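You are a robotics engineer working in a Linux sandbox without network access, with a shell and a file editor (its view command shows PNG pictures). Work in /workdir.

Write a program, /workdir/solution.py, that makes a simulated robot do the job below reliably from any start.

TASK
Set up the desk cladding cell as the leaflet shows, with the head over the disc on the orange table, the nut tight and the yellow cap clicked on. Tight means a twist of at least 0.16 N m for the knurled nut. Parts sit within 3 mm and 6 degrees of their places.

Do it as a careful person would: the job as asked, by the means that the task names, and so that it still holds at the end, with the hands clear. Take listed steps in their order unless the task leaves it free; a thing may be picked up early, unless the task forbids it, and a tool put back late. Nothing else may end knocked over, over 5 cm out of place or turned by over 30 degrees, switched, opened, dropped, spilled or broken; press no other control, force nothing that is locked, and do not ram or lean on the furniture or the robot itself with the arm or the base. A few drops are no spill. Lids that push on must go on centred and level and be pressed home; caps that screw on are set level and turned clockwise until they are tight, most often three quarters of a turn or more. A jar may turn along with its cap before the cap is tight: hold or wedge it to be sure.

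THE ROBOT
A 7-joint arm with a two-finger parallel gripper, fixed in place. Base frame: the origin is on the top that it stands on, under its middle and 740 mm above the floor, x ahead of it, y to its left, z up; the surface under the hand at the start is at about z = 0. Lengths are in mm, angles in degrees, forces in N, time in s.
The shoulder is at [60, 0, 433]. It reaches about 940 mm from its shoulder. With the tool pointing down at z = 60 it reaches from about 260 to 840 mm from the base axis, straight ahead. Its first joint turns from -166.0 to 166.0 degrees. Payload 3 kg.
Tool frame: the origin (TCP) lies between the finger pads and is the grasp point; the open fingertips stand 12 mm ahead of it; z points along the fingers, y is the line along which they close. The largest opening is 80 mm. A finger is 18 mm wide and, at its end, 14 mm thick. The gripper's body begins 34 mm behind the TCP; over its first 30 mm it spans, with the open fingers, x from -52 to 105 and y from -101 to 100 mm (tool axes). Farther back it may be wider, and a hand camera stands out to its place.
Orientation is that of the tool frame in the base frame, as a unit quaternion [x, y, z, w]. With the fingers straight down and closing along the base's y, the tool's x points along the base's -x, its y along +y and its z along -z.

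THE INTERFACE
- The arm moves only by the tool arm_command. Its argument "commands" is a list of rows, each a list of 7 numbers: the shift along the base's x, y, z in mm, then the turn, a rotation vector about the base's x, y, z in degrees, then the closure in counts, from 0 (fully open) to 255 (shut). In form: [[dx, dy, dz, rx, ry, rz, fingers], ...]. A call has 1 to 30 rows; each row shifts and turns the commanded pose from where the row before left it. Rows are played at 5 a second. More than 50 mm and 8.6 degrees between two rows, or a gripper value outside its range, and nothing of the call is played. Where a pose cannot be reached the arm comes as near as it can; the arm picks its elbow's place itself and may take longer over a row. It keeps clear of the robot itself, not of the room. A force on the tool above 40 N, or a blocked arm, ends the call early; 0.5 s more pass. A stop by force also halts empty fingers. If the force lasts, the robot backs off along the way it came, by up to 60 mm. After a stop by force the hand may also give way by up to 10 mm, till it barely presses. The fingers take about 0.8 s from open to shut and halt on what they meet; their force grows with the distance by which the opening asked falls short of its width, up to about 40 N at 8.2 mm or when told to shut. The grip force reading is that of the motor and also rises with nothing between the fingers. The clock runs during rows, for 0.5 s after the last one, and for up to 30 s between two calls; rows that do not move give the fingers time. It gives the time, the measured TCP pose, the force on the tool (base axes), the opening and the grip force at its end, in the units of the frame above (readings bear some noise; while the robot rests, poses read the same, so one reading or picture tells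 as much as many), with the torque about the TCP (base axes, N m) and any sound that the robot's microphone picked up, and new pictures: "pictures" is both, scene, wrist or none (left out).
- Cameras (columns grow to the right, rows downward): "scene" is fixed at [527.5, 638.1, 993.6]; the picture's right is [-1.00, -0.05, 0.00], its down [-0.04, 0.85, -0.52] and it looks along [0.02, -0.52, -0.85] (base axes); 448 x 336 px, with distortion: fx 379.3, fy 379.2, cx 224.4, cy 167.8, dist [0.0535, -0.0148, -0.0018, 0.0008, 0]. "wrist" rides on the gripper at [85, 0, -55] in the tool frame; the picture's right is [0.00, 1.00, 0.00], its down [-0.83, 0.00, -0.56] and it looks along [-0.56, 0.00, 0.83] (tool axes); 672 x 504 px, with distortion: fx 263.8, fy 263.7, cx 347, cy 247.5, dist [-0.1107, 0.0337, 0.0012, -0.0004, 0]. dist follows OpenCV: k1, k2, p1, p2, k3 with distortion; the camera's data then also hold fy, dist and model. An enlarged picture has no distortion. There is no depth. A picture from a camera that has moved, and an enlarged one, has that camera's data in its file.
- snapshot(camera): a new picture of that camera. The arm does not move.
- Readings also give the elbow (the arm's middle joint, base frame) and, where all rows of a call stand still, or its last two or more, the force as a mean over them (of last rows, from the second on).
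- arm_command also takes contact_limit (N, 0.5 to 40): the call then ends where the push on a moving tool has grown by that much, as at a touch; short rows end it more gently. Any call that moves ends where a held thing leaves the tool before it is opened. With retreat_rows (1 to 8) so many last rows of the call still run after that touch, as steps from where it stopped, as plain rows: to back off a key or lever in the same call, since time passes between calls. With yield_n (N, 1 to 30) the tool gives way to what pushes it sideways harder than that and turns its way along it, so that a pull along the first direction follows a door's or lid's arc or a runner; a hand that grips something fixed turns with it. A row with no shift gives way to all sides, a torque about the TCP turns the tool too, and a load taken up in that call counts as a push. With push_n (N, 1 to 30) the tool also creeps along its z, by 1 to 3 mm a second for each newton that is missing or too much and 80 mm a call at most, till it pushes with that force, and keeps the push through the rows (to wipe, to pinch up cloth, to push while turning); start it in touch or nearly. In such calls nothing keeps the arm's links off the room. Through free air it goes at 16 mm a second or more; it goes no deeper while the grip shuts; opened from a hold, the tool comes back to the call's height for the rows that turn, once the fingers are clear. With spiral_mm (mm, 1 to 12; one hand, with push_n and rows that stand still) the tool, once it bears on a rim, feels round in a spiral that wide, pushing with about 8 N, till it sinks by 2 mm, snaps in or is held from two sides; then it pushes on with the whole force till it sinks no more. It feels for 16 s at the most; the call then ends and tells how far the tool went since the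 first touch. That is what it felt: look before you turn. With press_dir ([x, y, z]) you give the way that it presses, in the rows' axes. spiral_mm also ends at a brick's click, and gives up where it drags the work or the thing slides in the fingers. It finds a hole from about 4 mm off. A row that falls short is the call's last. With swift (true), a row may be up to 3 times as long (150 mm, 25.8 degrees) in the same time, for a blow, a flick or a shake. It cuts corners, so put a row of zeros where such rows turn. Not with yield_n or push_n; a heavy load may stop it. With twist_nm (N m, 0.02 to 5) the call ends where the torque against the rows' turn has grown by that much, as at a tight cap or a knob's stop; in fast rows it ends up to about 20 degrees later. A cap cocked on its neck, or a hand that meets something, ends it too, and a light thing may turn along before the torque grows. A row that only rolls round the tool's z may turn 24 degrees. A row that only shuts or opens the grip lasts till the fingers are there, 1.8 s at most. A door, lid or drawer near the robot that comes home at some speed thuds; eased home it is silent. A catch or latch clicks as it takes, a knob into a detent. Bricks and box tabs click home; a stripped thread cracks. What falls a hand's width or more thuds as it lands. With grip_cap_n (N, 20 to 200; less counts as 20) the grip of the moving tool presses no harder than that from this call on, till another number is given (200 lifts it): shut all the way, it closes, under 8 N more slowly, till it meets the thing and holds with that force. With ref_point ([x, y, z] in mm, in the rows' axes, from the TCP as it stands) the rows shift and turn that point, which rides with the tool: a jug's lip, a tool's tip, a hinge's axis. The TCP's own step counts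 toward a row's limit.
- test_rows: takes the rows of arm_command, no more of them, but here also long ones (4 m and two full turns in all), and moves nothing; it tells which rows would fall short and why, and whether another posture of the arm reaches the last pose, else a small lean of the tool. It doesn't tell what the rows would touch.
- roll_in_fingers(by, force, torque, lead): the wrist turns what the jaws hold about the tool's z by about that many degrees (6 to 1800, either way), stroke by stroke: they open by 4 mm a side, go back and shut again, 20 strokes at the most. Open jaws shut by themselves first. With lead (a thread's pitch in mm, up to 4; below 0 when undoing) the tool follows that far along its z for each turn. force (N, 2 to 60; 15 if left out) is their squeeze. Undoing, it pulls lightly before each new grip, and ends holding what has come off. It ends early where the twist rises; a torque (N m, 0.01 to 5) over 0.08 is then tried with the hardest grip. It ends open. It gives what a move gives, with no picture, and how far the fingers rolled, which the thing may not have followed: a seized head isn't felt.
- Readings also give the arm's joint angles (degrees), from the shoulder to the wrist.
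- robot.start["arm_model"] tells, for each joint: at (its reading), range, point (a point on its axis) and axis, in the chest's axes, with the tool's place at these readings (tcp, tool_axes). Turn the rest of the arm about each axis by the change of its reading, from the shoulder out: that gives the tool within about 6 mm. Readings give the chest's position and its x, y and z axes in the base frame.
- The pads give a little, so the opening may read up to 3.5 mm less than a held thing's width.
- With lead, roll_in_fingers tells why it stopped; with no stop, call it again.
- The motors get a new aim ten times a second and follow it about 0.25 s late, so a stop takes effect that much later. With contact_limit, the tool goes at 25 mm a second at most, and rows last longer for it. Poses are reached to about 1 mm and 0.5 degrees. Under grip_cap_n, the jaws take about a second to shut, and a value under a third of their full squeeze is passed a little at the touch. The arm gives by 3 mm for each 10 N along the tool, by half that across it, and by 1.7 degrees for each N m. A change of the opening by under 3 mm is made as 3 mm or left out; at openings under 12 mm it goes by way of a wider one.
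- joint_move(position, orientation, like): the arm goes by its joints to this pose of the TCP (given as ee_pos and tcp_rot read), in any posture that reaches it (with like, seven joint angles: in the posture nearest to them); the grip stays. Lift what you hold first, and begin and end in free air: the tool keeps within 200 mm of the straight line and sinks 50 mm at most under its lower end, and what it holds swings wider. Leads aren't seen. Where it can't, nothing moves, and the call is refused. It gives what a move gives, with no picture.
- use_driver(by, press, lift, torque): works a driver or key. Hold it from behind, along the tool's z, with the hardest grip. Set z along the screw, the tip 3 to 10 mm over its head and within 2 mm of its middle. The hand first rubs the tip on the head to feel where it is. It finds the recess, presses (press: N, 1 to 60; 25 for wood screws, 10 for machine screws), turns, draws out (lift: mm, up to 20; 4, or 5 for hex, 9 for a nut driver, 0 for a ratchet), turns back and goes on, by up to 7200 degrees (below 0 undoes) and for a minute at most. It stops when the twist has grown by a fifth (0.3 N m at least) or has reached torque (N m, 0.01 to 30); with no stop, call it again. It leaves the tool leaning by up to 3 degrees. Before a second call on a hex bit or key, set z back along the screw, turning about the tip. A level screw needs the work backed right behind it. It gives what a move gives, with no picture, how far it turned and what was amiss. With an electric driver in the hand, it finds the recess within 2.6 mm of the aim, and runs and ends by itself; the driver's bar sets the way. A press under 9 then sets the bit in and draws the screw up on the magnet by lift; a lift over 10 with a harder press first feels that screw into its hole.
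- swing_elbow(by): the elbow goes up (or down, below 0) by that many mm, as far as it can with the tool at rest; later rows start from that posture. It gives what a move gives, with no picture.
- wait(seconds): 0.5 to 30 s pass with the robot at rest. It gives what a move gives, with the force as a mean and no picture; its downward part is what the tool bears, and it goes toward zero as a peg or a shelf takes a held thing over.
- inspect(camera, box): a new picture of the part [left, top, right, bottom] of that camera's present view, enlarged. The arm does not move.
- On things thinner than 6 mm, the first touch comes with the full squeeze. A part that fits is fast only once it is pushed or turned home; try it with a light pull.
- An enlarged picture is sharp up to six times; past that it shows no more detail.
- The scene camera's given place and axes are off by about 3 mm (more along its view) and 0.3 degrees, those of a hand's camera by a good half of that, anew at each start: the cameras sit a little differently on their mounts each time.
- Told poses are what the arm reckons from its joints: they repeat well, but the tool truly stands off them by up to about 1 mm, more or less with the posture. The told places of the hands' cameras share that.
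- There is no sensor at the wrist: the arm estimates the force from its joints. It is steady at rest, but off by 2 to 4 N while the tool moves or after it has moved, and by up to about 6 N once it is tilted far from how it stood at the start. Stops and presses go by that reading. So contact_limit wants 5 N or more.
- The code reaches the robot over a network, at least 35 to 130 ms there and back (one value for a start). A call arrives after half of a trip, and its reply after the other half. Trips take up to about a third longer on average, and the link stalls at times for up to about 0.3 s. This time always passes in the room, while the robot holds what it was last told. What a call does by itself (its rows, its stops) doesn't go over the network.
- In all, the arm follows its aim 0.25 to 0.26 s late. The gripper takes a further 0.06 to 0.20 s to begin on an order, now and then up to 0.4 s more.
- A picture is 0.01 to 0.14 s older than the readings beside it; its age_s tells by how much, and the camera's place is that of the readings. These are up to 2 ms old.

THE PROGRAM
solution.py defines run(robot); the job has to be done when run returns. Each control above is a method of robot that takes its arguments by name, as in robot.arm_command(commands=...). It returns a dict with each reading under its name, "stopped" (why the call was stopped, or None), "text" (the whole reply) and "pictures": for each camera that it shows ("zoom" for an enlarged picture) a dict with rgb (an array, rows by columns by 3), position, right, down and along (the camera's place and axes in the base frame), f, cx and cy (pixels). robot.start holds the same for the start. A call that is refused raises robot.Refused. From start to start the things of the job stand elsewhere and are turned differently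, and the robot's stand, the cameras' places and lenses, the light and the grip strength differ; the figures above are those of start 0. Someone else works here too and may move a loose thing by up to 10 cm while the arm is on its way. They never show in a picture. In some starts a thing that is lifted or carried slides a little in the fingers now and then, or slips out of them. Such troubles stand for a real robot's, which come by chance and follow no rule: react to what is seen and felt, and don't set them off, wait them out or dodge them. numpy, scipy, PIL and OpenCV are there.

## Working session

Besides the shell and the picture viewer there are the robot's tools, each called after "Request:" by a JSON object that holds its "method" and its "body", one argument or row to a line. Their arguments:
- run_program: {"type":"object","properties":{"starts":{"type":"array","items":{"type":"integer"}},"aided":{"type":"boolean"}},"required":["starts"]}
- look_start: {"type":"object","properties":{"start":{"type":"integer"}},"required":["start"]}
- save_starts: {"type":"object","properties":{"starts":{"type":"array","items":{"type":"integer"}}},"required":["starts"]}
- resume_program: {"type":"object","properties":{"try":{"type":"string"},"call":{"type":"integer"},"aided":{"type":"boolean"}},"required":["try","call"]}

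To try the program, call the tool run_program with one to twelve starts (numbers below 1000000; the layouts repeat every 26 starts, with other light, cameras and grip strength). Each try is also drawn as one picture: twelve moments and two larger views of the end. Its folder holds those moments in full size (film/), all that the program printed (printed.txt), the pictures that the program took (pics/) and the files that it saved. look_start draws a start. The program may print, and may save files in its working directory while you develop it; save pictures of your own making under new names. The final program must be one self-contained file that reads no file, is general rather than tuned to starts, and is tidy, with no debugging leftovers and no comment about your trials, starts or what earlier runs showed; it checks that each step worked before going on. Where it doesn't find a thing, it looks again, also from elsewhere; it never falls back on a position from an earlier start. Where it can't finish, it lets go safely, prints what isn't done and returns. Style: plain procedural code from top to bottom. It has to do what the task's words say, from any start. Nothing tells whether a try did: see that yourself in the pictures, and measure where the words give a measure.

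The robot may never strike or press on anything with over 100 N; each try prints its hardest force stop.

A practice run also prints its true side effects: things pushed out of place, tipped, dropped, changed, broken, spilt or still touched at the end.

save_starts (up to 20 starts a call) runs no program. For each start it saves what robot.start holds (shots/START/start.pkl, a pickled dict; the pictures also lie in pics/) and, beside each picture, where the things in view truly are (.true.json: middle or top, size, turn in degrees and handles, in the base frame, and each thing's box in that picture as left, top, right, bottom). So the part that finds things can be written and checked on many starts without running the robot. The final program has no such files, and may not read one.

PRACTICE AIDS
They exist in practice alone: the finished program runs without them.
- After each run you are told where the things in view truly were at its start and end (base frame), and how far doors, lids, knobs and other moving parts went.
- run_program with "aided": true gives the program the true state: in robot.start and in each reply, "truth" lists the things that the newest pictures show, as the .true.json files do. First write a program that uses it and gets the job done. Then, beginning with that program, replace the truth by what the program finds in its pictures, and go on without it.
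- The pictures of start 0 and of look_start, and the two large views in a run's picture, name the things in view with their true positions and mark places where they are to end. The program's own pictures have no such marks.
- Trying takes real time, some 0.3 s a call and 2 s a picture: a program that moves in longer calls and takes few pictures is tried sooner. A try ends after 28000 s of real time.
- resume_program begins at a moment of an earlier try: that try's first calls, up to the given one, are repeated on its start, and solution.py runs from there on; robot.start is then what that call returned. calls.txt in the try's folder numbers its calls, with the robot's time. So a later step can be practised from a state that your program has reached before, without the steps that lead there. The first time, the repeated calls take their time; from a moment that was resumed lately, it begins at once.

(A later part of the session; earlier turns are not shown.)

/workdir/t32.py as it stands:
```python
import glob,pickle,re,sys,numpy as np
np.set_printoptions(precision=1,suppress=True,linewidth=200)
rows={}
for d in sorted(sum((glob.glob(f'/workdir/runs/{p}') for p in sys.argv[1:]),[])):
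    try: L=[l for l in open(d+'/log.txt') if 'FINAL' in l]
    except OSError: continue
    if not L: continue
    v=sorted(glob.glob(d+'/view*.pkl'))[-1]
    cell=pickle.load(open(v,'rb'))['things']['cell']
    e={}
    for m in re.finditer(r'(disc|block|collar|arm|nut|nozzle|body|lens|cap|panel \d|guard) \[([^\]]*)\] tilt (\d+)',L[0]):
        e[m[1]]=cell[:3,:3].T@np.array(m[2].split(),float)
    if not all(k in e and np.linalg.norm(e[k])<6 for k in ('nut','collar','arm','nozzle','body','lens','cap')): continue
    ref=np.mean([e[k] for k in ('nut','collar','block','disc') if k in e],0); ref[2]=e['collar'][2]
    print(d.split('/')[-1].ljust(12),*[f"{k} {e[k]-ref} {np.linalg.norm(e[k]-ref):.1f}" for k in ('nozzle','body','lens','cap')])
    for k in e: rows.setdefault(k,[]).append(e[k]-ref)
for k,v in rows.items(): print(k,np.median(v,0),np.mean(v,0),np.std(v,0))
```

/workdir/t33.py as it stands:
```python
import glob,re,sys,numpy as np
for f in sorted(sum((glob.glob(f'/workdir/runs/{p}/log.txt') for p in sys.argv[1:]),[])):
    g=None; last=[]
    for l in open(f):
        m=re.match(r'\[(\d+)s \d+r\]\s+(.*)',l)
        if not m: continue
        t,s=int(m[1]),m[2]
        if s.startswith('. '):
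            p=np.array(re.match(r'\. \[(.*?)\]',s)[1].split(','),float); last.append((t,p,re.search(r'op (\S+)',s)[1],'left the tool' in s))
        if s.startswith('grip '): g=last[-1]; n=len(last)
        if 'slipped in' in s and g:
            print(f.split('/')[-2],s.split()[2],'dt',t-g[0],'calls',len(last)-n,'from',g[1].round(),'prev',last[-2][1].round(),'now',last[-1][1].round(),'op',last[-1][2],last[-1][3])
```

Request:
{"method": "run_program", "body": {
  "starts": [100,101,102,103,104,105,106,107,108,109,110,111],
  "aided": true
}}

```text
start 100: the program ran to its end; ended at 895 s after 485 calls; force stops 0; side effects: none; picture: runs/032_start100/film.png
truly, at the start (base frame, mm): workpiece disc middle [541.0, 157.0, 9.0], turned 5.0 degrees; small die block middle [388.0, 56.0, 12.0], turned -23.0 degrees; height collar middle [205.0, 186.0, 11.0], turned -148.0 degrees; head arm middle [283.0, 293.0, 11.0], turned 86.0 degrees; powder nozzle middle [131.0, 391.0, 43.0], turned 85.0 degrees; head body middle [254.0, 490.0, 24.0], turned 104.0 degrees; lens barrel middle [516.0, 481.0, 22.0], turned -127.0 degrees; green screen panel middle [833.0, 325.0, 69.0], turned 90.0 degrees; green screen panel middle [889.0, 325.0, 69.0], turned 90.0 degrees; green screen panel middle [777.0, 325.0, 69.0], turned 90.0 degrees; gold spatter guard middle [721.0, 325.0, 32.0], turned 90.0 degrees; knurled nut middle [251.0, 65.0, 8.0], turned 30.0 degrees; yellow dust cap middle [421.0, 475.0, 8.0], turned -14.0 degrees; leaflet middle [283.0, 633.0, 133.0], turned 0.0 degrees
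truly, at the end (base frame, mm): workpiece disc middle [512.0, 287.0, 47.0], turned 77.0 degrees; small die block middle [591.0, 289.0, 50.0], turned 0.0 degrees; head arm middle [512.0, 328.0, 132.0], turned 0.0 degrees; powder nozzle middle [513.0, 289.0, 111.0], turned -31.0 degrees; head body middle [513.0, 288.0, 168.0], turned -8.0 degrees; lens barrel middle [513.0, 287.0, 204.0], turned -43.0 degrees; green screen panel middle [551.0, 408.0, 71.0], turned -180.0 degrees; green screen panel middle [655.0, 309.0, 71.0], turned 90.0 degrees; green screen panel middle [445.0, 311.0, 71.0], turned -90.0 degrees; gold spatter guard middle [551.0, 213.0, 34.0], turned -180.0 degrees; knurled nut middle [512.0, 368.0, 152.0], turned -167.0 degrees; yellow dust cap middle [513.0, 287.0, 226.0], turned 113.0 degrees
The cell is set up.

start 101: the program ran to its end; ended at 919 s after 485 calls; force stops 1, the hardest at 40 N; side effects: none; picture: runs/032_start101/film.png
truly, at the start (base frame, mm): workpiece disc middle [268.0, 83.0, 9.0], turned 42.0 degrees; small die block middle [794.0, 133.0, 12.0], turned 134.0 degrees; height collar middle [429.0, 116.0, 11.0], turned 166.0 degrees; head arm middle [453.0, 193.0, 11.0], turned -130.0 degrees; powder nozzle middle [699.0, 50.0, 43.0], turned 63.0 degrees; head body middle [458.0, 318.0, 24.0], turned 166.0 degrees; lens barrel middle [495.0, -142.0, 22.0], turned -103.0 degrees; green screen panel middle [206.0, -253.0, 69.0], turned -45.0 degrees; green screen panel middle [167.0, -293.0, 69.0], turned -45.0 degrees; green screen panel middle [246.0, -214.0, 69.0], turned -45.0 degrees; gold spatter guard middle [286.0, -174.0, 32.0], turned -45.0 degrees; knurled nut middle [646.0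, 191.0, 8.0], turned -108.0 degrees; yellow dust cap middle [717.0, 365.0, 8.0], turned -49.0 degrees
truly, at the end (base frame, mm): workpiece disc middle [408.0, 0.0, 47.0], turned -5.0 degrees; small die block middle [351.0, -56.0, 50.0], turned -135.0 degrees; height collar middle [464.0, -57.0, 111.0], turned 108.0 degrees; head arm middle [436.0, -28.0, 132.0], turned -136.0 degrees; powder nozzle middle [408.0, 0.0, 111.0], turned -145.0 degrees; head body middle [408.0, 0.0, 168.0], turned -54.0 degrees; lens barrel middle [408.0, 0.0, 204.0], turned -75.0 degrees; green screen panel middle [465.0, -111.0, 71.0], turned -135.0 degrees; green screen panel middle [322.0, -117.0, 71.0], turned -45.0 degrees; green screen panel middle [470.0, 32.0, 71.0], turned -45.0 degrees; gold spatter guard middle [326.0, 26.0, 34.0], turned -135.0 degrees; knurled nut middle [464.0, -57.0, 152.0], turned -29.0 degrees; yellow dust cap middle [407.0, 1.0, 226.0], turned -176.0 degrees
The cell is set up.

start 102: the program ran to its end; ended at 807 s after 440 calls; force stops 0; side effects: none; picture: runs/032_start102/film.png
truly, at the start (base frame, mm): workpiece disc middle [681.0, 417.0, 9.0], turned 163.0 degrees; small die block middle [647.0, 12.0, 12.0], turned 161.0 degrees; height collar middle [282.0, 74.0, 11.0], turned -171.0 degrees; head arm middle [785.0, 324.0, 11.0], turned -129.0 degrees; powder nozzle middle [690.0, 201.0, 43.0], turned 169.0 degrees; head body middle [546.0, -151.0, 24.0], turned -85.0 degrees; lens barrel middle [620.0, 331.0, 22.0], turned -1.0 degrees; green screen panel middle [277.0, -182.0, 69.0], turned -45.0 degrees; green screen panel middle [238.0, -222.0, 69.0], turned -45.0 degrees; green screen panel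 middle [317.0, -143.0, 69.0], turned -45.0 degrees; gold spatter guard middle [356.0, -103.0, 32.0], turned -45.0 degrees; knurled nut middle [404.0, 271.0, 8.0], turned 17.0 degrees; yellow dust cap middle [811.0, 135.0, 8.0], turned -75.0 degrees
truly, at the end (base frame, mm): workpiece disc middle [478.0, 71.0, 47.0], turned 160.0 degrees; small die block middle [421.0, 14.0, 50.0], turned 45.0 degrees; height collar middle [534.0, 14.0, 111.0], turned -133.0 degrees; head arm middle [506.0, 42.0, 132.0], turned -135.0 degrees; powder nozzle middle [478.0, 70.0, 111.0], turned 152.0 degrees; head body middle [478.0, 70.0, 168.0], turned 22.0 degrees; lens barrel middle [477.0, 70.0, 204.0], turned 61.0 degrees; green screen panel middle [536.0, -41.0, 71.0], turned -135.0 degrees; green screen panel middle [393.0, -46.0, 71.0], turned -45.0 degrees; green screen panel middle [541.0, 102.0, 71.0], turned -45.0 degrees; gold spatter guard middle [397.0, 98.0, 34.0], turned -135.0 degrees; knurled nut middle [535.0, 14.0, 152.0], turned 30.0 degrees; yellow dust cap middle [477.0, 71.0, 226.0], turned 173.0 degrees
The cell is set up.

start 103: the program ran to its end; ended at 908 s after 474 calls; force stops 0; side effects: none; picture: runs/032_start103/film.png
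truly, at the start (base frame, mm): workpiece disc middle [452.0, 214.0, 9.0], turned 118.0 degrees; small die block middle [628.0, 219.0, 12.0], turned -143.0 degrees; height collar middle [816.0, 152.0, 11.0], turned 145.0 degrees; head arm middle [759.0, 288.0, 11.0], turned -62.0 degrees; powder nozzle middle [600.0, 292.0, 43.0], turned -37.0 degrees; head body middle [707.0, 102.0, 24.0], turned -125.0 degrees; lens barrel middle [681.0, 338.0, 22.0], turned 117.0 degrees; green screen panel middle [348.0, -112.0, 69.0], turned -45.0 degrees; green screen panel middle [308.0, -151.0, 69.0], turned -45.0 degrees; green screen panel middle [387.0, -72.0, 69.0], turned -45.0 degrees; gold spatter guard middle [427.0, -33.0, 32.0], turned -45.0 degrees; knurled nut middle [476.0, 301.0, 8.0], turned -116.0 degrees; yellow dust cap middle [629.0, 466.0, 8.0], turned 130.0 degrees
truly, at the end (base frame, mm): workpiece disc middle [549.0, 142.0, 47.0], turned -2.0 degrees; small die block middle [492.0, 85.0, 50.0], turned -135.0 degrees; head arm middle [577.0, 113.0, 132.0], turned -135.0 degrees; powder nozzle middle [549.0, 141.0, 111.0], turned -157.0 degrees; head body middle [548.0, 141.0, 168.0], turned -128.0 degrees; lens barrel middle [548.0, 142.0, 204.0], turned -104.0 degrees; green screen panel middle [606.0, 29.0, 71.0], turned -135.0 degrees; green screen panel middle [463.0, 26.0, 71.0], turned -45.0 degrees; green screen panel middle [612.0, 173.0, 71.0], turned -45.0 degrees; gold spatter guard middle [468.0, 168.0, 34.0], turned -135.0 degrees; knurled nut middle [605.0, 85.0, 152.0], turned 56.0 degrees; yellow dust cap middle [547.0, 143.0, 226.0], turned 108.0 degrees
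The cell is set up.

start 104: the program ran to its end; ended at 1108 s after 616 calls; force stops 1, the hardest at 40 N; side effects: none; picture: runs/032_start104/film.png
truly, at the start (base frame, mm): workpiece disc middle [571.0, 160.0, 9.0], turned 64.0 degrees; small die block middle [788.0, 310.0, 12.0], turned 57.0 degrees; height collar middle [670.0, -109.0, 11.0], turned 56.0 degrees; head arm middle [667.0, 284.0, 11.0], turned 40.0 degrees; powder nozzle middle [588.0, -25.0, 43.0], turned -173.0 degrees; head body middle [483.0, 335.0, 24.0], turned 131.0 degrees; lens barrel middle [663.0, 83.0, 26.0], turned -135.0 degrees; green screen panel middle [277.0, -182.0, 69.0], turned -45.0 degrees; green screen panel middle [238.0, -222.0, 69.0], turned -45.0 degrees; green screen panel middle [317.0, -143.0, 69.0], turned -45.0 degrees; gold spatter guard middle [356.0, -103.0, 32.0], turned -45.0 degrees; knurled nut middle [580.0, 247.0, 8.0], turned -36.0 degrees; yellow dust cap middle [367.0, 295.0, 8.0], turned 176.0 degrees
truly, at the end (base frame, mm): workpiece disc middle [478.0, 71.0, 47.0], turned -106.0 degrees; small die block middle [421.0, 14.0, 50.0], turned 45.0 degrees; height collar middle [535.0, 14.0, 111.0], turned -2.0 degrees; head arm middle [506.0, 43.0, 132.0], turned -135.0 degrees; powder nozzle middle [478.0, 70.0, 111.0], turned -114.0 degrees; head body middle [477.0, 71.0, 168.0], turned 175.0 degrees; lens barrel middle [477.0, 72.0, 204.0], turned -79.0 degrees; green screen panel middle [536.0, -42.0, 71.0], turned -135.0 degrees; green screen panel middle [393.0, -46.0, 71.0], turned -45.0 degrees; green screen panel middle [541.0, 102.0, 71.0], turned -45.0 degrees; gold spatter guard middle [397.0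, 97.0, 34.0], turned -135.0 degrees; knurled nut middle [535.0, 14.0, 152.0], turned -64.0 degrees; yellow dust cap middle [477.0, 72.0, 226.0], turned 133.0 degrees
The cell is set up.

start 105: the program ran to its end; ended at 832 s after 431 calls; force stops 0; side effects: none; picture: runs/032_start105/film.png
truly, at the start (base frame, mm): workpiece disc middle [106.0, 526.0, 9.0], turned 58.0 degrees; small die block middle [166.0, 404.0, 12.0], turned -18.0 degrees; height collar middle [271.0, 735.0, 11.0], turned -81.0 degrees; head arm middle [259.0, 460.0, 11.0], turned -162.0 degrees; powder nozzle middle [462.0, 307.0, 43.0], turned 43.0 degrees; head body middle [476.0, 436.0, 24.0], turned -37.0 degrees; lens barrel middle [380.0, 694.0, 22.0], turned -90.0 degrees; green screen panel middle [325.0, -33.0, 69.0], turned 0.0 degrees; green screen panel middle [325.0, -89.0, 69.0], turned 0.0 degrees; green screen panel middle [325.0, 23.0, 69.0], turned 0.0 degrees; gold spatter guard middle [325.0, 79.0, 32.0], turned 0.0 degrees; knurled nut middle [339.0, 474.0, 8.0], turned 155.0 degrees; yellow dust cap middle [305.0, 619.0, 8.0], turned -91.0 degrees
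truly, at the end (base frame, mm): workpiece disc middle [288.0, 288.0, 47.0], turned -107.0 degrees; small die block middle [288.0, 208.0, 50.0], turned 90.0 degrees; height collar middle [368.0, 288.0, 111.0], turned -87.0 degrees; head arm middle [328.0, 288.0, 132.0], turned -90.0 degrees; powder nozzle middle [289.0, 288.0, 111.0], turned 85.0 degrees; head body middle [288.0, 288.0, 168.0], turned -142.0 degrees; lens barrel middle [288.0, 288.0, 204.0], turned -56.0 degrees; green screen panel middle [408.0, 250.0, 71.0], turned -90.0 degrees; green screen panel middle [311.0, 145.0, 71.0], turned 0.0 degrees; green screen panel middle [310.0, 355.0, 71.0], turned 0.0 degrees; gold spatter guard middle [212.0, 251.0, 34.0], turned -90.0 degrees; knurled nut middle [368.0, 288.0, 152.0], turned 101.0 degrees; yellow dust cap middle [287.0, 288.0, 226.0], turned -70.0 degrees
The cell is set up.

start 106: the program ran to its end; ended at 859 s after 466 calls; force stops 0; side effects: none; picture: runs/032_start106/film.png
truly, at the start (base frame, mm): workpiece disc middle [402.0, -166.0, 9.0], turned -6.0 degrees; small die block middle [574.0, -287.0, 12.0], turned 97.0 degrees; height collar middle [693.0, -389.0, 11.0], turned -151.0 degrees; head arm middle [692.0, -130.0, 11.0], turned 156.0 degrees; powder nozzle middle [498.0, -250.0, 43.0], turned 4.0 degrees; head body middle [565.0, -487.0, 24.0], turned -104.0 degrees; lens barrel middle [437.0, -319.0, 22.0], turned -7.0 degrees; green screen panel middle [-33.0, -325.0, 69.0], turned -90.0 degrees; green screen panel middle [-89.0, -325.0, 69.0], turned -90.0 degrees; green screen panel middle [23.0, -325.0, 69.0], turned -90.0 degrees; gold spatter guard middle [79.0, -325.0, 32.0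], turned -90.0 degrees; knurled nut middle [648.0, -251.0, 8.0], turned 144.0 degrees; yellow dust cap middle [550.0, -158.0, 8.0], turned 143.0 degrees
truly, at the end (base frame, mm): workpiece disc middle [288.0, -288.0, 47.0], turned 39.0 degrees; small die block middle [208.0, -288.0, 50.0], turned 0.0 degrees; height collar middle [288.0, -368.0, 111.0], turned 137.0 degrees; head arm middle [288.0, -328.0, 132.0], turned -180.0 degrees; powder nozzle middle [287.0, -289.0, 111.0], turned 55.0 degrees; head body middle [287.0, -288.0, 168.0], turned -11.0 degrees; lens barrel middle [287.0, -288.0, 204.0], turned 65.0 degrees; green screen panel middle [250.0, -408.0, 71.0], turned 180.0 degrees; green screen panel middle [145.0, -311.0, 71.0], turned -90.0 degrees; green screen panel middle [355.0, -310.0, 71.0], turned -90.0 degrees; gold spatter guard middle [250.0, -212.0, 34.0], turned -180.0 degrees; knurled nut middle [288.0, -368.0, 152.0], turned 13.0 degrees; yellow dust cap middle [287.0, -287.0, 226.0], turned -158.0 degrees
The cell is set up.

start 107: the program ran to its end; ended at 865 s after 483 calls; force stops 0; side effects: none; picture: runs/032_start107/film.png
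truly, at the start (base frame, mm): workpiece disc middle [555.0, -174.0, 9.0], turned -176.0 degrees; small die block middle [667.0, -84.0, 12.0], turned -57.0 degrees; height collar middle [731.0, -162.0, 11.0], turned -32.0 degrees; head arm middle [428.0, -120.0, 11.0], turned -93.0 degrees; powder nozzle middle [539.0, -283.0, 43.0], turned -115.0 degrees; head body middle [328.0, -430.0, 24.0], turned 70.0 degrees; lens barrel middle [867.0, -267.0, 22.0], turned -162.0 degrees; green screen panel middle [117.0, -275.0, 69.0], turned -90.0 degrees; green screen panel middle [61.0, -275.0, 69.0], turned -90.0 degrees; green screen panel middle [173.0, -275.0, 69.0], turned -90.0 degrees; gold spatter guard middle [229.0, -275.0, 32.0], turned -90.0 degrees; knurled nut middle [717.0, -251.0, 8.0], turned -90.0 degrees; yellow dust cap middle [653.0, -233.0, 8.0], turned 71.0 degrees
truly, at the end (base frame, mm): workpiece disc middle [438.0, -238.0, 47.0], turned 108.0 degrees; small die block middle [358.0, -238.0, 50.0], turned -180.0 degrees; height collar middle [438.0, -318.0, 111.0], turned -93.0 degrees; head arm middle [438.0, -278.0, 132.0], turned 180.0 degrees; powder nozzle middle [439.0, -239.0, 111.0], turned 126.0 degrees; head body middle [439.0, -238.0, 168.0], turned 178.0 degrees; lens barrel middle [438.0, -237.0, 204.0], turned -1.0 degrees; green screen panel middle [399.0, -358.0, 71.0], turned -180.0 degrees; green screen panel middle [295.0, -261.0, 71.0], turned -90.0 degrees; green screen panel middle [505.0, -261.0, 71.0], turned -90.0 degrees; gold spatter guard middle [400.0, -162.0, 34.0], turned -180.0 degrees; knurled nut middle [438.0, -318.0, 152.0], turned -130.0 degrees; yellow dust cap middle [438.0, -236.0, 226.0], turned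 59.0 degrees
The cell is set up.

start 108: the program ran to its end; ended at 1022 s after 524 calls; force stops 0; side effects: none; picture: runs/032_start108/film.png
truly, at the start (base frame, mm): workpiece disc middle [305.0, 498.0, 9.0], turned 34.0 degrees; small die block middle [477.0, 367.0, 12.0], turned 119.0 degrees; height collar middle [125.0, 364.0, 11.0], turned 143.0 degrees; head arm middle [282.0, 659.0, 11.0], turned 4.0 degrees; powder nozzle middle [359.0, 629.0, 13.0], turned -149.0 degrees; head body middle [38.0, 522.0, 24.0], turned -136.0 degrees; lens barrel middle [192.0, 567.0, 22.0], turned 162.0 degrees; green screen panel middle [325.0, 67.0, 69.0], turned 0.0 degrees; green screen panel middle [325.0, 11.0, 69.0], turned 0.0 degrees; green screen panel middle [325.0, 123.0, 69.0], turned 0.0 degrees; gold spatter guard middle [325.0, 179.0, 32.0], turned 0.0 degrees; knurled nut middle [471.0, 550.0, 8.0], turned -153.0 degrees; yellow dust cap middle [137.0, 635.0, 8.0], turned 147.0 degrees
truly, at the end (base frame, mm): workpiece disc middle [288.0, 388.0, 47.0], turned 98.0 degrees; small die block middle [288.0, 308.0, 50.0], turned -90.0 degrees; height collar middle [368.0, 388.0, 111.0], turned 164.0 degrees; head arm middle [328.0, 388.0, 132.0], turned -90.0 degrees; powder nozzle middle [289.0, 389.0, 111.0], turned 29.0 degrees; head body middle [288.0, 389.0, 168.0], turned -32.0 degrees; lens barrel middle [288.0, 389.0, 204.0], turned 160.0 degrees; green screen panel middle [408.0, 349.0, 71.0], turned -90.0 degrees; green screen panel middle [311.0, 245.0, 71.0], turned 0.0 degrees; green screen panel middle [310.0, 455.0, 71.0], turned 0.0 degrees; gold spatter guard middle [212.0, 350.0, 34.0], turned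 -90.0 degrees; knurled nut middle [368.0, 388.0, 152.0], turned 43.0 degrees; yellow dust cap middle [287.0, 389.0, 226.0], turned 137.0 degrees
The cell is set up.

start 109: the program ran to its end; ended at 960 s after 513 calls; force stops 0; side effects: none; picture: runs/032_start109/film.png
truly, at the start (base frame, mm): workpiece disc middle [349.0, 721.0, 9.0], turned 84.0 degrees; small die block middle [251.0, 421.0, 12.0], turned 82.0 degrees; height collar middle [419.0, 654.0, 11.0], turned 0.0 degrees; head arm middle [284.0, 589.0, 11.0], turned 90.0 degrees; powder nozzle middle [303.0, 426.0, 28.0], turned 82.0 degrees; head body middle [86.0, 432.0, 24.0], turned 47.0 degrees; lens barrel middle [523.0, 287.0, 22.0], turned 135.0 degrees; green screen panel middle [325.0, -33.0, 69.0], turned 0.0 degrees; green screen panel middle [325.0, -89.0, 69.0], turned 0.0 degrees; green screen panel middle [325.0, 23.0, 69.0], turned 0.0 degrees; gold spatter guard middle [325.0, 79.0, 32.0], turned 0.0 degrees; knurled nut middle [159.0, 408.0, 8.0], turned -88.0 degrees; yellow dust cap middle [266.0, 528.0, 8.0], turned -77.0 degrees
truly, at the end (base frame, mm): workpiece disc middle [288.0, 287.0, 47.0], turned -125.0 degrees; small die block middle [288.0, 208.0, 50.0], turned 90.0 degrees; height collar middle [368.0, 288.0, 111.0], turned -60.0 degrees; head arm middle [328.0, 288.0, 132.0], turned -90.0 degrees; powder nozzle middle [289.0, 289.0, 111.0], turned -61.0 degrees; head body middle [288.0, 289.0, 168.0], turned 48.0 degrees; lens barrel middle [287.0, 289.0, 204.0], turned 119.0 degrees; green screen panel middle [408.0, 251.0, 71.0], turned -90.0 degrees; green screen panel middle [310.0, 145.0, 71.0], turned 0.0 degrees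; green screen panel middle [310.0, 355.0, 71.0], turned 0.0 degrees; gold spatter guard middle [212.0, 250.0, 34.0], turned -90.0 degrees; knurled nut middle [368.0, 288.0, 152.0], turned -77.0 degrees; yellow dust cap middle [287.0, 289.0, 226.0], turned -128.0 degrees
The cell is set up.

start 110: the program ran to its end; ended at 899 s after 478 calls; force stops 0; side effects: none; picture: runs/032_start110/film.png
truly, at the start (base frame, mm): workpiece disc middle [670.0, 389.0, 9.0], turned -69.0 degrees; small die block middle [747.0, 307.0, 12.0], turned -121.0 degrees; height collar middle [330.0, 83.0, 11.0], turned -53.0 degrees; head arm middle [664.0, -21.0, 11.0], turned 144.0 degrees; powder nozzle middle [537.0, 261.0, 43.0], turned 109.0 degrees; head body middle [554.0, -138.0, 24.0], turned -102.0 degrees; lens barrel middle [620.0, 155.0, 22.0], turned 166.0 degrees; green screen panel middle [313.0, -147.0, 69.0], turned -45.0 degrees; green screen panel middle [273.0, -187.0, 69.0], turned -45.0 degrees; green screen panel middle [352.0, -107.0, 69.0], turned -45.0 degrees; gold spatter guard middle [392.0, -68.0, 32.0], turned -45.0 degrees; knurled nut middle [572.0, 193.0, 8.0], turned 10.0 degrees; yellow dust cap middle [713.0, 249.0, 8.0], turned -38.0 degrees
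truly, at the end (base frame, mm): workpiece disc middle [514.0, 106.0, 47.0], turned 79.0 degrees; small die block middle [457.0, 50.0, 50.0], turned 45.0 degrees; height collar middle [570.0, 49.0, 111.0], turned -170.0 degrees; head arm middle [542.0, 78.0, 132.0], turned -135.0 degrees; powder nozzle middle [514.0, 106.0, 111.0], turned -47.0 degrees; head body middle [514.0, 106.0, 168.0], turned -34.0 degrees; lens barrel middle [513.0, 107.0, 204.0], turned 120.0 degrees; green screen panel middle [571.0, -6.0, 71.0], turned -135.0 degrees; green screen panel middle [428.0, -10.0, 71.0], turned -45.0 degrees; green screen panel middle [577.0, 137.0, 71.0], turned -45.0 degrees; gold spatter guard middle [432.0, 132.0, 34.0], turned -135.0 degrees; knurled nut middle [570.0, 50.0, 152.0], turned -122.0 degrees; yellow dust cap middle [513.0, 107.0, 226.0], turned -39.0 degrees
The cell is set up.

start 111: the program ran to its end; ended at 890 s after 496 calls; force stops 0; side effects: none; picture: runs/032_start111/film.png
truly, at the start (base frame, mm): workpiece disc middle [395.0, 307.0, 9.0], turned -160.0 degrees; small die block middle [285.0, 51.0, 12.0], turned -67.0 degrees; height collar middle [271.0, 240.0, 11.0], turned 69.0 degrees; head arm middle [39.0, 431.0, 11.0], turned -105.0 degrees; powder nozzle middle [120.0, 273.0, 43.0], turned -131.0 degrees; head body middle [406.0, 138.0, 24.0], turned 43.0 degrees; lens barrel middle [370.0, 467.0, 22.0], turned 67.0 degrees; green screen panel middle [833.0, 325.0, 69.0], turned 90.0 degrees; green screen panel middle [889.0, 325.0, 69.0], turned 90.0 degrees; green screen panel middle [777.0, 325.0, 69.0], turned 90.0 degrees; gold spatter guard middle [721.0, 325.0, 32.0], turned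 90.0 degrees; knurled nut middle [195.0, 307.0, 8.0], turned -24.0 degrees; yellow dust cap middle [144.0, 438.0, 8.0], turned 173.0 degrees; leaflet middle [282.0, 626.0, 133.0], turned 3.0 degrees
truly, at the end (base frame, mm): workpiece disc middle [512.0, 289.0, 47.0], turned -13.0 degrees; small die block middle [592.0, 288.0, 50.0], turned 0.0 degrees; head arm middle [512.0, 328.0, 132.0], turned 0.0 degrees; powder nozzle middle [513.0, 289.0, 111.0], turned -142.0 degrees; head body middle [513.0, 288.0, 168.0], turned 68.0 degrees; lens barrel middle [514.0, 288.0, 204.0], turned -158.0 degrees; green screen panel middle [551.0, 408.0, 71.0], turned 180.0 degrees; green screen panel middle [655.0, 309.0, 71.0], turned 90.0 degrees; green screen panel middle [445.0, 310.0, 71.0], turned -90.0 degrees; gold spatter guard middle [551.0, 212.0, 34.0], turned -180.0 degrees; knurled nut middle [512.0, 368.0, 152.0], turned 12.0 degrees; yellow dust cap middle [514.0, 287.0, 226.0], turned 131.0 degrees
The cell is set up.
```

```bash
cd /workdir; cp -r src tmp/src_032; cat lg.py | head -30; python3 lg.py '032_*' 'TROUBLE|FINAL' | cut -c1-620
```

```text
import sys,re,glob,signal
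signal.signal(signal.SIGPIPE,signal.SIG_DFL)
# usage: lg.py RUN[/] [pattern] [-v] [t0:t1]
args=[a for a in sys.argv[1:] if a!='-v' and not re.fullmatch(r'\d+:\d+',a)]
span=[tuple(map(int,a.split(':'))) for a in sys.argv[1:] if re.fullmatch(r'\d+:\d+',a)] or [(0,1e9)]
run=args[0]; pat=args[1] if len(args)>1 else '.'
for f in sorted(glob.glob(f'/workdir/runs/{run}/log.txt') or glob.glob(f'/workdir/runs/{run}*/log.txt')):
    print('==',f.split('/')[-2])
    for l in open(f):
        l=re.sub(r'\s+',' ',l.strip()); l=re.sub(r'^\[(\d+)s \d+r\]',r'\1',l).replace('[ ','[').replace(' ]',']')
        m=re.match(r'\d+',l)
        if not m or not span[0][0]<=int(m[0])<=span[0][1] or 'view offset' in l: continue
        l=l.replace('the force on the tool changed by as much as was asked','TOUCH').split('; the commanded')[0].replace(', ',' ')
        if re.match(r'\d+ \. ',l):
            m=re.search(r' q \[.*?\] ?(.*)',l)
            if '-v' not in sys.argv:
                if not m[1] or 'TOUCH' in m[1] and 'heard' not in m[1]: continue
                l=l.split(' F ')[0]+' '+m[1]
        elif re.match(r'\d+ (cand|truth|travel|view|steer|cell)',l) and '-v' not in sys.argv and pat=='.': continue
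        if re.search(pat,l): print(l[:200])
== 032_start100
58 TROUBLE the disc is not where it was
782 TROUBLE the panel 3 does not sit right
895 FINAL disc [0. -0.4 -0.4] tilt 0; block [-1. 1.5 -0.4] tilt 0; collar [-0.9 0.6 -0.4] tilt 1; arm [0.1 0.6 -1.4] tilt 1; nut [0.1 0.4 0.1] tilt 0; nozzle [1. 1.6 -2.4] tilt 1; body [0.9 0.6 -2.4] 
== 032_start101
501 TROUBLE the body slipped in the fingers
657 TROUBLE the panel 1 has slid in the fingers
918 FINAL disc [0.5 -0.6 -0.1] tilt 0; block [0.2 -0.2 -0.1] tilt 0; collar [0.1 -0.9 -0.1] tilt 1; arm [0.3 -0.2 -1.1] tilt 1; nut [-0. -0.7 0.4] tilt 0; nozzle [0.5 -0.6 -2.1] tilt 1; body [0.5 -0.5
== 032_start102
807 FINAL disc [0.7 0.3 0.5] tilt 0; block [0.2 -0.1 0.5] tilt 0; collar [0.1 -0.1 0.5] tilt 1; arm [0.4 -0.4 -0.5] tilt 1; nut [1. -0. 1.] tilt 0; nozzle [0.7 -0.7 -1.5] tilt 1; body [0.7 -0.6 -1.5] 
== 032_start103
736 TROUBLE the guard slipped in the fingers
908 FINAL disc [0.6 0.8 -0.] tilt 0; block [0.3 0.2 -0.] tilt 0; collar [0.2 -0.4 -0.] tilt 1; arm [0.4 0.2 -1.] tilt 1; nut [0. 0.7 0.5] tilt 0; nozzle [0.6 -0.2 -2.] tilt 1; body [-0.4 -0.1 -2.] til
== 032_start104
204 TROUBLE the arm is not where it was
542 TROUBLE the lens slipped in the fingers
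900 TROUBLE the panel 2 does not sit right
1108 FINAL disc [0.1 -0.4 0.6] tilt 0; block [-0.7 -0.5 0.6] tilt 0; collar [0.1 -1.2 0.6] tilt 1; arm [-0.4 -0.3 -0.4] tilt 1; nut [0. -1.1 1.1] tilt 0; nozzle [0.1 -1.4 -1.4] tilt 1; body [-0.9 -0.3
== 032_start105
832 FINAL disc [-0.8 -0.1 0.3] tilt 0; block [-0.7 -0.1 0.3] tilt 0; collar [-0.8 0. 0.3] tilt 1; arm [-0.8 -0. -0.7] tilt 1; nut [-1. 0. 0.8] tilt 0; nozzle [0.2 -0.1 -1.7] tilt 1; body [-0.8 0. -1.7
== 032_start106
84 TROUBLE the block is not where it was
859 FINAL disc [-0.1 -0. 0.6] tilt 0; block [-0.1 -0.2 0.6] tilt 0; collar [0.1 -0. 0.6] tilt 1; arm [-0. -0. -0.4] tilt 1; nut [0.1 0.1 1.1] tilt 0; nozzle [-1.1 -1. -1.4] tilt 1; body [-1. -0. -1.4]
== 032_start107
95 TROUBLE the block slipped in the fingers
865 FINAL disc [0.3 0.8 0.1] tilt 0; block [0.3 1.1 0.1] tilt 0; collar [-0.1 0.8 0.1] tilt 1; arm [0.1 0.8 -0.9] tilt 1; nut [-0.1 1. 0.6] tilt 0; nozzle [1.3 -0.2 -1.9] tilt 1; body [1.4 0.8 -1.9] t
== 032_start108
450 TROUBLE the arm stopped 26 mm short: stopped in row 5: TOUCH
554 TROUBLE the nozzle is not where it was
1022 FINAL disc [-1.4 -0. 0.1] tilt 0; block [-1.3 -0. 0.1] tilt 0; collar [-1.4 0. 0.1] tilt 1; arm [-1.4 0. -0.9] tilt 1; nut [-1.5 0. 0.6] tilt 0; nozzle [-0.4 1. -1.9] tilt 1; body [-1.4 1.1 -1.9]
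== 032_start109
149 TROUBLE the nozzle has slid in the fingers
237 TROUBLE the collar slipped in the fingers
283 TROUBLE the collar has slid in the fingers
960 FINAL disc [0.1 -0.9 -0.1] tilt 0; block [0.2 0.1 -0.1] tilt 0; collar [0.1 0.2 -0.1] tilt 1; arm [0.1 0.1 -1.1] tilt 1; nut [-0.1 0.2 0.4] tilt 0; nozzle [1.1 1.1 -2.1] tilt 1; body [0.1 1.2 -2.1
== 032_start110
899 FINAL disc [1. -0. -0.1] tilt 0; block [0.6 0.6 -0.1] tilt 0; collar [0.5 -0.5 -0.1] tilt 1; arm [0.8 0.3 -1.1] tilt 1; nut [0.4 0.6 0.4] tilt 0; nozzle [1. -0. -2.1] tilt 1; body [1.1 0. -2.1] ti
== 032_start111
118 TROUBLE the block does not sit right
890 FINAL disc [0.3 1. -0.3] tilt 0; block [0.3 -0.2 -0.3] tilt 0; collar [-0.6 -0. -0.3] tilt 1; arm [0.4 -0. -1.3] tilt 1; nut [0.4 -0.2 0.2] tilt 0; nozzle [1.3 1. -2.3] tilt 1; body [1.2 -0. -2.3]
```

```bash
cd /workdir && python3 t32.py '032_*' | tail -15; python3 t33.py '032_*' | tail -20; ls runs/032_start104 | grep -v view
```

```text
032_start110 nozzle [ 0.4  0.1 -2. ] 2.0 body [ 0.5  0.2 -2. ] 2.1 lens [-1.   0.3 -2. ] 2.3 cap [-1.   0.1 -1. ] 1.4
032_start111 nozzle [ 0.8 -1.2 -2. ] 2.5 body [-0.2 -1.1 -2. ] 2.3 lens [-0.2 -2.1 -2. ] 2.9 cap [-1.2 -2.2 -1. ] 2.7
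disc [0.  0.1 0. ] [0. 0. 0.] [0.4 0.4 0. ]
block [-0. -0. -0.] [-0.   0.1 -0. ] [0.4 0.2 0. ]
collar [ 0.1 -0.1  0. ] [ 0.1 -0.   0. ] [0.2 0.4 0. ]
arm [ 0.  0. -1.] [-0. -0. -1.] [0.2 0.3 0. ]
nut [-0.1  0.   0.5] [-0.1 -0.   0.5] [0.2 0.2 0. ]
nozzle [ 0.9 -0.1 -2. ] [ 0.8 -0.1 -2. ] [0.3 0.9 0. ]
body [ 0.  -0.1 -2. ] [ 0. -0. -2.] [0.3 0.9 0. ]
lens [-0.5  0.2 -2. ] [-0.5 -0.1 -2. ] [0.6 1.  0. ]
cap [-1.  0. -1.] [-1.2 -0.2 -1. ] [0.4 0.9 0. ]
panel 1 [ 0.1 -0.2  0.5] [ 0.3 -0.1  0.5] [0.6 0.2 0. ]
panel 2 [ 0.  -0.7  0.5] [-0.  -0.5  0.5] [0.3 0.9 0. ]
panel 3 [0.4 0.1 0.5] [0.1 0.1 0.5] [0.9 0.4 0. ]
guard [ 0.  -0.2 -0. ] [ 0.  -0.4  0. ] [0.3 0.8 0. ]
032_start101 body dt 1 calls 1 from [458. 317.  38.] prev [458. 317.  38.] now [458. 317.  78.] op 28.6 True
032_start103 guard dt 2 calls 1 from [427. -32.  43.] prev [427. -32.  43.] now [426. -32.  79.] op 0.0 True
032_start104 lens dt 3 calls 2 from [662.  84.  33.] prev [662.  83.  73.] now [662.  83. 118.] op 0.0 True
032_start107 block dt 3 calls 2 from [667. -84.  21.] prev [666. -84.  61.] now [ 627. -142.  104.] op 0.0 True
032_start109 collar dt 3 calls 2 from [418. 655.  20.] prev [418. 655.  60.] now [418. 655. 105.] op 0.0 True
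calls.txt
film
film.png
log.txt
pics
printed.txt
solution.py
things.pkl
```

```bash
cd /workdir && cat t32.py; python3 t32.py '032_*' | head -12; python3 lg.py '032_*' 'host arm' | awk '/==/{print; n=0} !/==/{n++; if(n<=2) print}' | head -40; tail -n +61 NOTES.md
```

```text
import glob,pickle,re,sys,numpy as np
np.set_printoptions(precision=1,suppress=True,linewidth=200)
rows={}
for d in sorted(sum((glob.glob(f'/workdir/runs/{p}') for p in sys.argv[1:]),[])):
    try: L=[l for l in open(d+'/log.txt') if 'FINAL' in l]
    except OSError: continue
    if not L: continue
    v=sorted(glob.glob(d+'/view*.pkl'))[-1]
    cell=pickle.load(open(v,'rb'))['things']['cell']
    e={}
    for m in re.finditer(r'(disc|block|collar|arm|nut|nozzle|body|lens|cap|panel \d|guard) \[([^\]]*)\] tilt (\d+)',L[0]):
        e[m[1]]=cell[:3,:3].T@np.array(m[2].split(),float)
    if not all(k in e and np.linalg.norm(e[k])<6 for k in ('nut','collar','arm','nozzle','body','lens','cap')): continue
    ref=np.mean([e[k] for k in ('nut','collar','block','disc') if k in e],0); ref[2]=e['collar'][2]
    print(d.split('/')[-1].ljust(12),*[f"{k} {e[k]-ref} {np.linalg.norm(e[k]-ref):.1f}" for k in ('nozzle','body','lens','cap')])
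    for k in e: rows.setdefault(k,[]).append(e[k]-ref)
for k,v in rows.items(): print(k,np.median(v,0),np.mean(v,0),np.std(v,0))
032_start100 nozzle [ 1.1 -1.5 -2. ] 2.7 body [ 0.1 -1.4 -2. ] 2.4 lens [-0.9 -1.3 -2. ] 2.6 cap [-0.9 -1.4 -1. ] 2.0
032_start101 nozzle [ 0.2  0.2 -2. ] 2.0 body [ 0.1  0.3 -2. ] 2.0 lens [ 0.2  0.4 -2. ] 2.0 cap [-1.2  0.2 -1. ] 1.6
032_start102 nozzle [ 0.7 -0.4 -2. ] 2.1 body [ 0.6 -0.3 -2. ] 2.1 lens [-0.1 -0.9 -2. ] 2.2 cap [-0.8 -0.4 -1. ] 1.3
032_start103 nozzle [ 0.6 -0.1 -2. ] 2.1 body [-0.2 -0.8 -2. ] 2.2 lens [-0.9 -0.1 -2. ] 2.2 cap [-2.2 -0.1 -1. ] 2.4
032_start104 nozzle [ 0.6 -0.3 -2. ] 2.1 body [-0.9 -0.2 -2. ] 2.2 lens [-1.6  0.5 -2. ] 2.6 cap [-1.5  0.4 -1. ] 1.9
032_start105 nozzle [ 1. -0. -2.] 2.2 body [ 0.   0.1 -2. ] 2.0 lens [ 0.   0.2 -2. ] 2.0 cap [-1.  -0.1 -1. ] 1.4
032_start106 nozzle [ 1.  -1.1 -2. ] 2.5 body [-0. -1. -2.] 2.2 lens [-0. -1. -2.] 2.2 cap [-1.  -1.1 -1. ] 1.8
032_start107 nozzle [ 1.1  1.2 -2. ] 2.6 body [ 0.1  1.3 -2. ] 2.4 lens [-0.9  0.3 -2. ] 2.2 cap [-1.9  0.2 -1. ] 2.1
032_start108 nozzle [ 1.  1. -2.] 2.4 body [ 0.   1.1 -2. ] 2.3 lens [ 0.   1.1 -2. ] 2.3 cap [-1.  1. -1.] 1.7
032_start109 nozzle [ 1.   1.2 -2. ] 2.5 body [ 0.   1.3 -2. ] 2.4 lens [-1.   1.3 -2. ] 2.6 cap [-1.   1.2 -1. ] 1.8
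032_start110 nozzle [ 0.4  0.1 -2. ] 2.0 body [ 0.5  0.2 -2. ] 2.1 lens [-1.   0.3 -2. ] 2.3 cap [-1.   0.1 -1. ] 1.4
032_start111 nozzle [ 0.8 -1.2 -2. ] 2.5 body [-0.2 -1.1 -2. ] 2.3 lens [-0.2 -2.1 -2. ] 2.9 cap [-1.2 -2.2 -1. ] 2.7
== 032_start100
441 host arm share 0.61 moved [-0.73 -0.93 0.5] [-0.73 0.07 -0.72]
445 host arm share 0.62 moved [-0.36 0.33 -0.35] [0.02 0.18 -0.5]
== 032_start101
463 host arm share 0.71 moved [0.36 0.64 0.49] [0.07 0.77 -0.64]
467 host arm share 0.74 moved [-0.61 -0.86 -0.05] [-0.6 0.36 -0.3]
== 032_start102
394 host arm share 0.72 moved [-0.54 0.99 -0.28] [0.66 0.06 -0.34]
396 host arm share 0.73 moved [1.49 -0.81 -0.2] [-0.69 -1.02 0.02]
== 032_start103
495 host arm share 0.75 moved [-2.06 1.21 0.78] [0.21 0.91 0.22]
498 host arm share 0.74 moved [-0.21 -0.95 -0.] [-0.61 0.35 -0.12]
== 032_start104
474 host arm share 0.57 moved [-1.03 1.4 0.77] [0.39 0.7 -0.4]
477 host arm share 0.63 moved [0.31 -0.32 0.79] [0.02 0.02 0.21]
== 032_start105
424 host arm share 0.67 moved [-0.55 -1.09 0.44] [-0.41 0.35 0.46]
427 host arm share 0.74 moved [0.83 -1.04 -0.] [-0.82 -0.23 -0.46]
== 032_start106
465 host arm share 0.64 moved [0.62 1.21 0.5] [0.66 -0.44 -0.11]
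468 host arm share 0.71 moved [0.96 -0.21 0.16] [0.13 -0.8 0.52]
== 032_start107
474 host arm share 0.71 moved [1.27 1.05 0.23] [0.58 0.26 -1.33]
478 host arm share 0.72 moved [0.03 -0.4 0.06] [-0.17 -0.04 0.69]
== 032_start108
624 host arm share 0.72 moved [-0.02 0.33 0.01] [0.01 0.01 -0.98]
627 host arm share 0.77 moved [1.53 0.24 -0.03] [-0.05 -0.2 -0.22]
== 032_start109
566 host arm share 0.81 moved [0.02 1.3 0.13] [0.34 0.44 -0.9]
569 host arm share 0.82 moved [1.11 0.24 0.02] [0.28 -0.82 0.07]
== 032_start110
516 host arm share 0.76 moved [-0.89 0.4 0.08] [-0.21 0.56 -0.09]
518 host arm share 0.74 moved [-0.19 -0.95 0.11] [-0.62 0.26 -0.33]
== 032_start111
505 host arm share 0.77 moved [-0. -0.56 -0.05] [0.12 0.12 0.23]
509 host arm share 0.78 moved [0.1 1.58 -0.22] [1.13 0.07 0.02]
```

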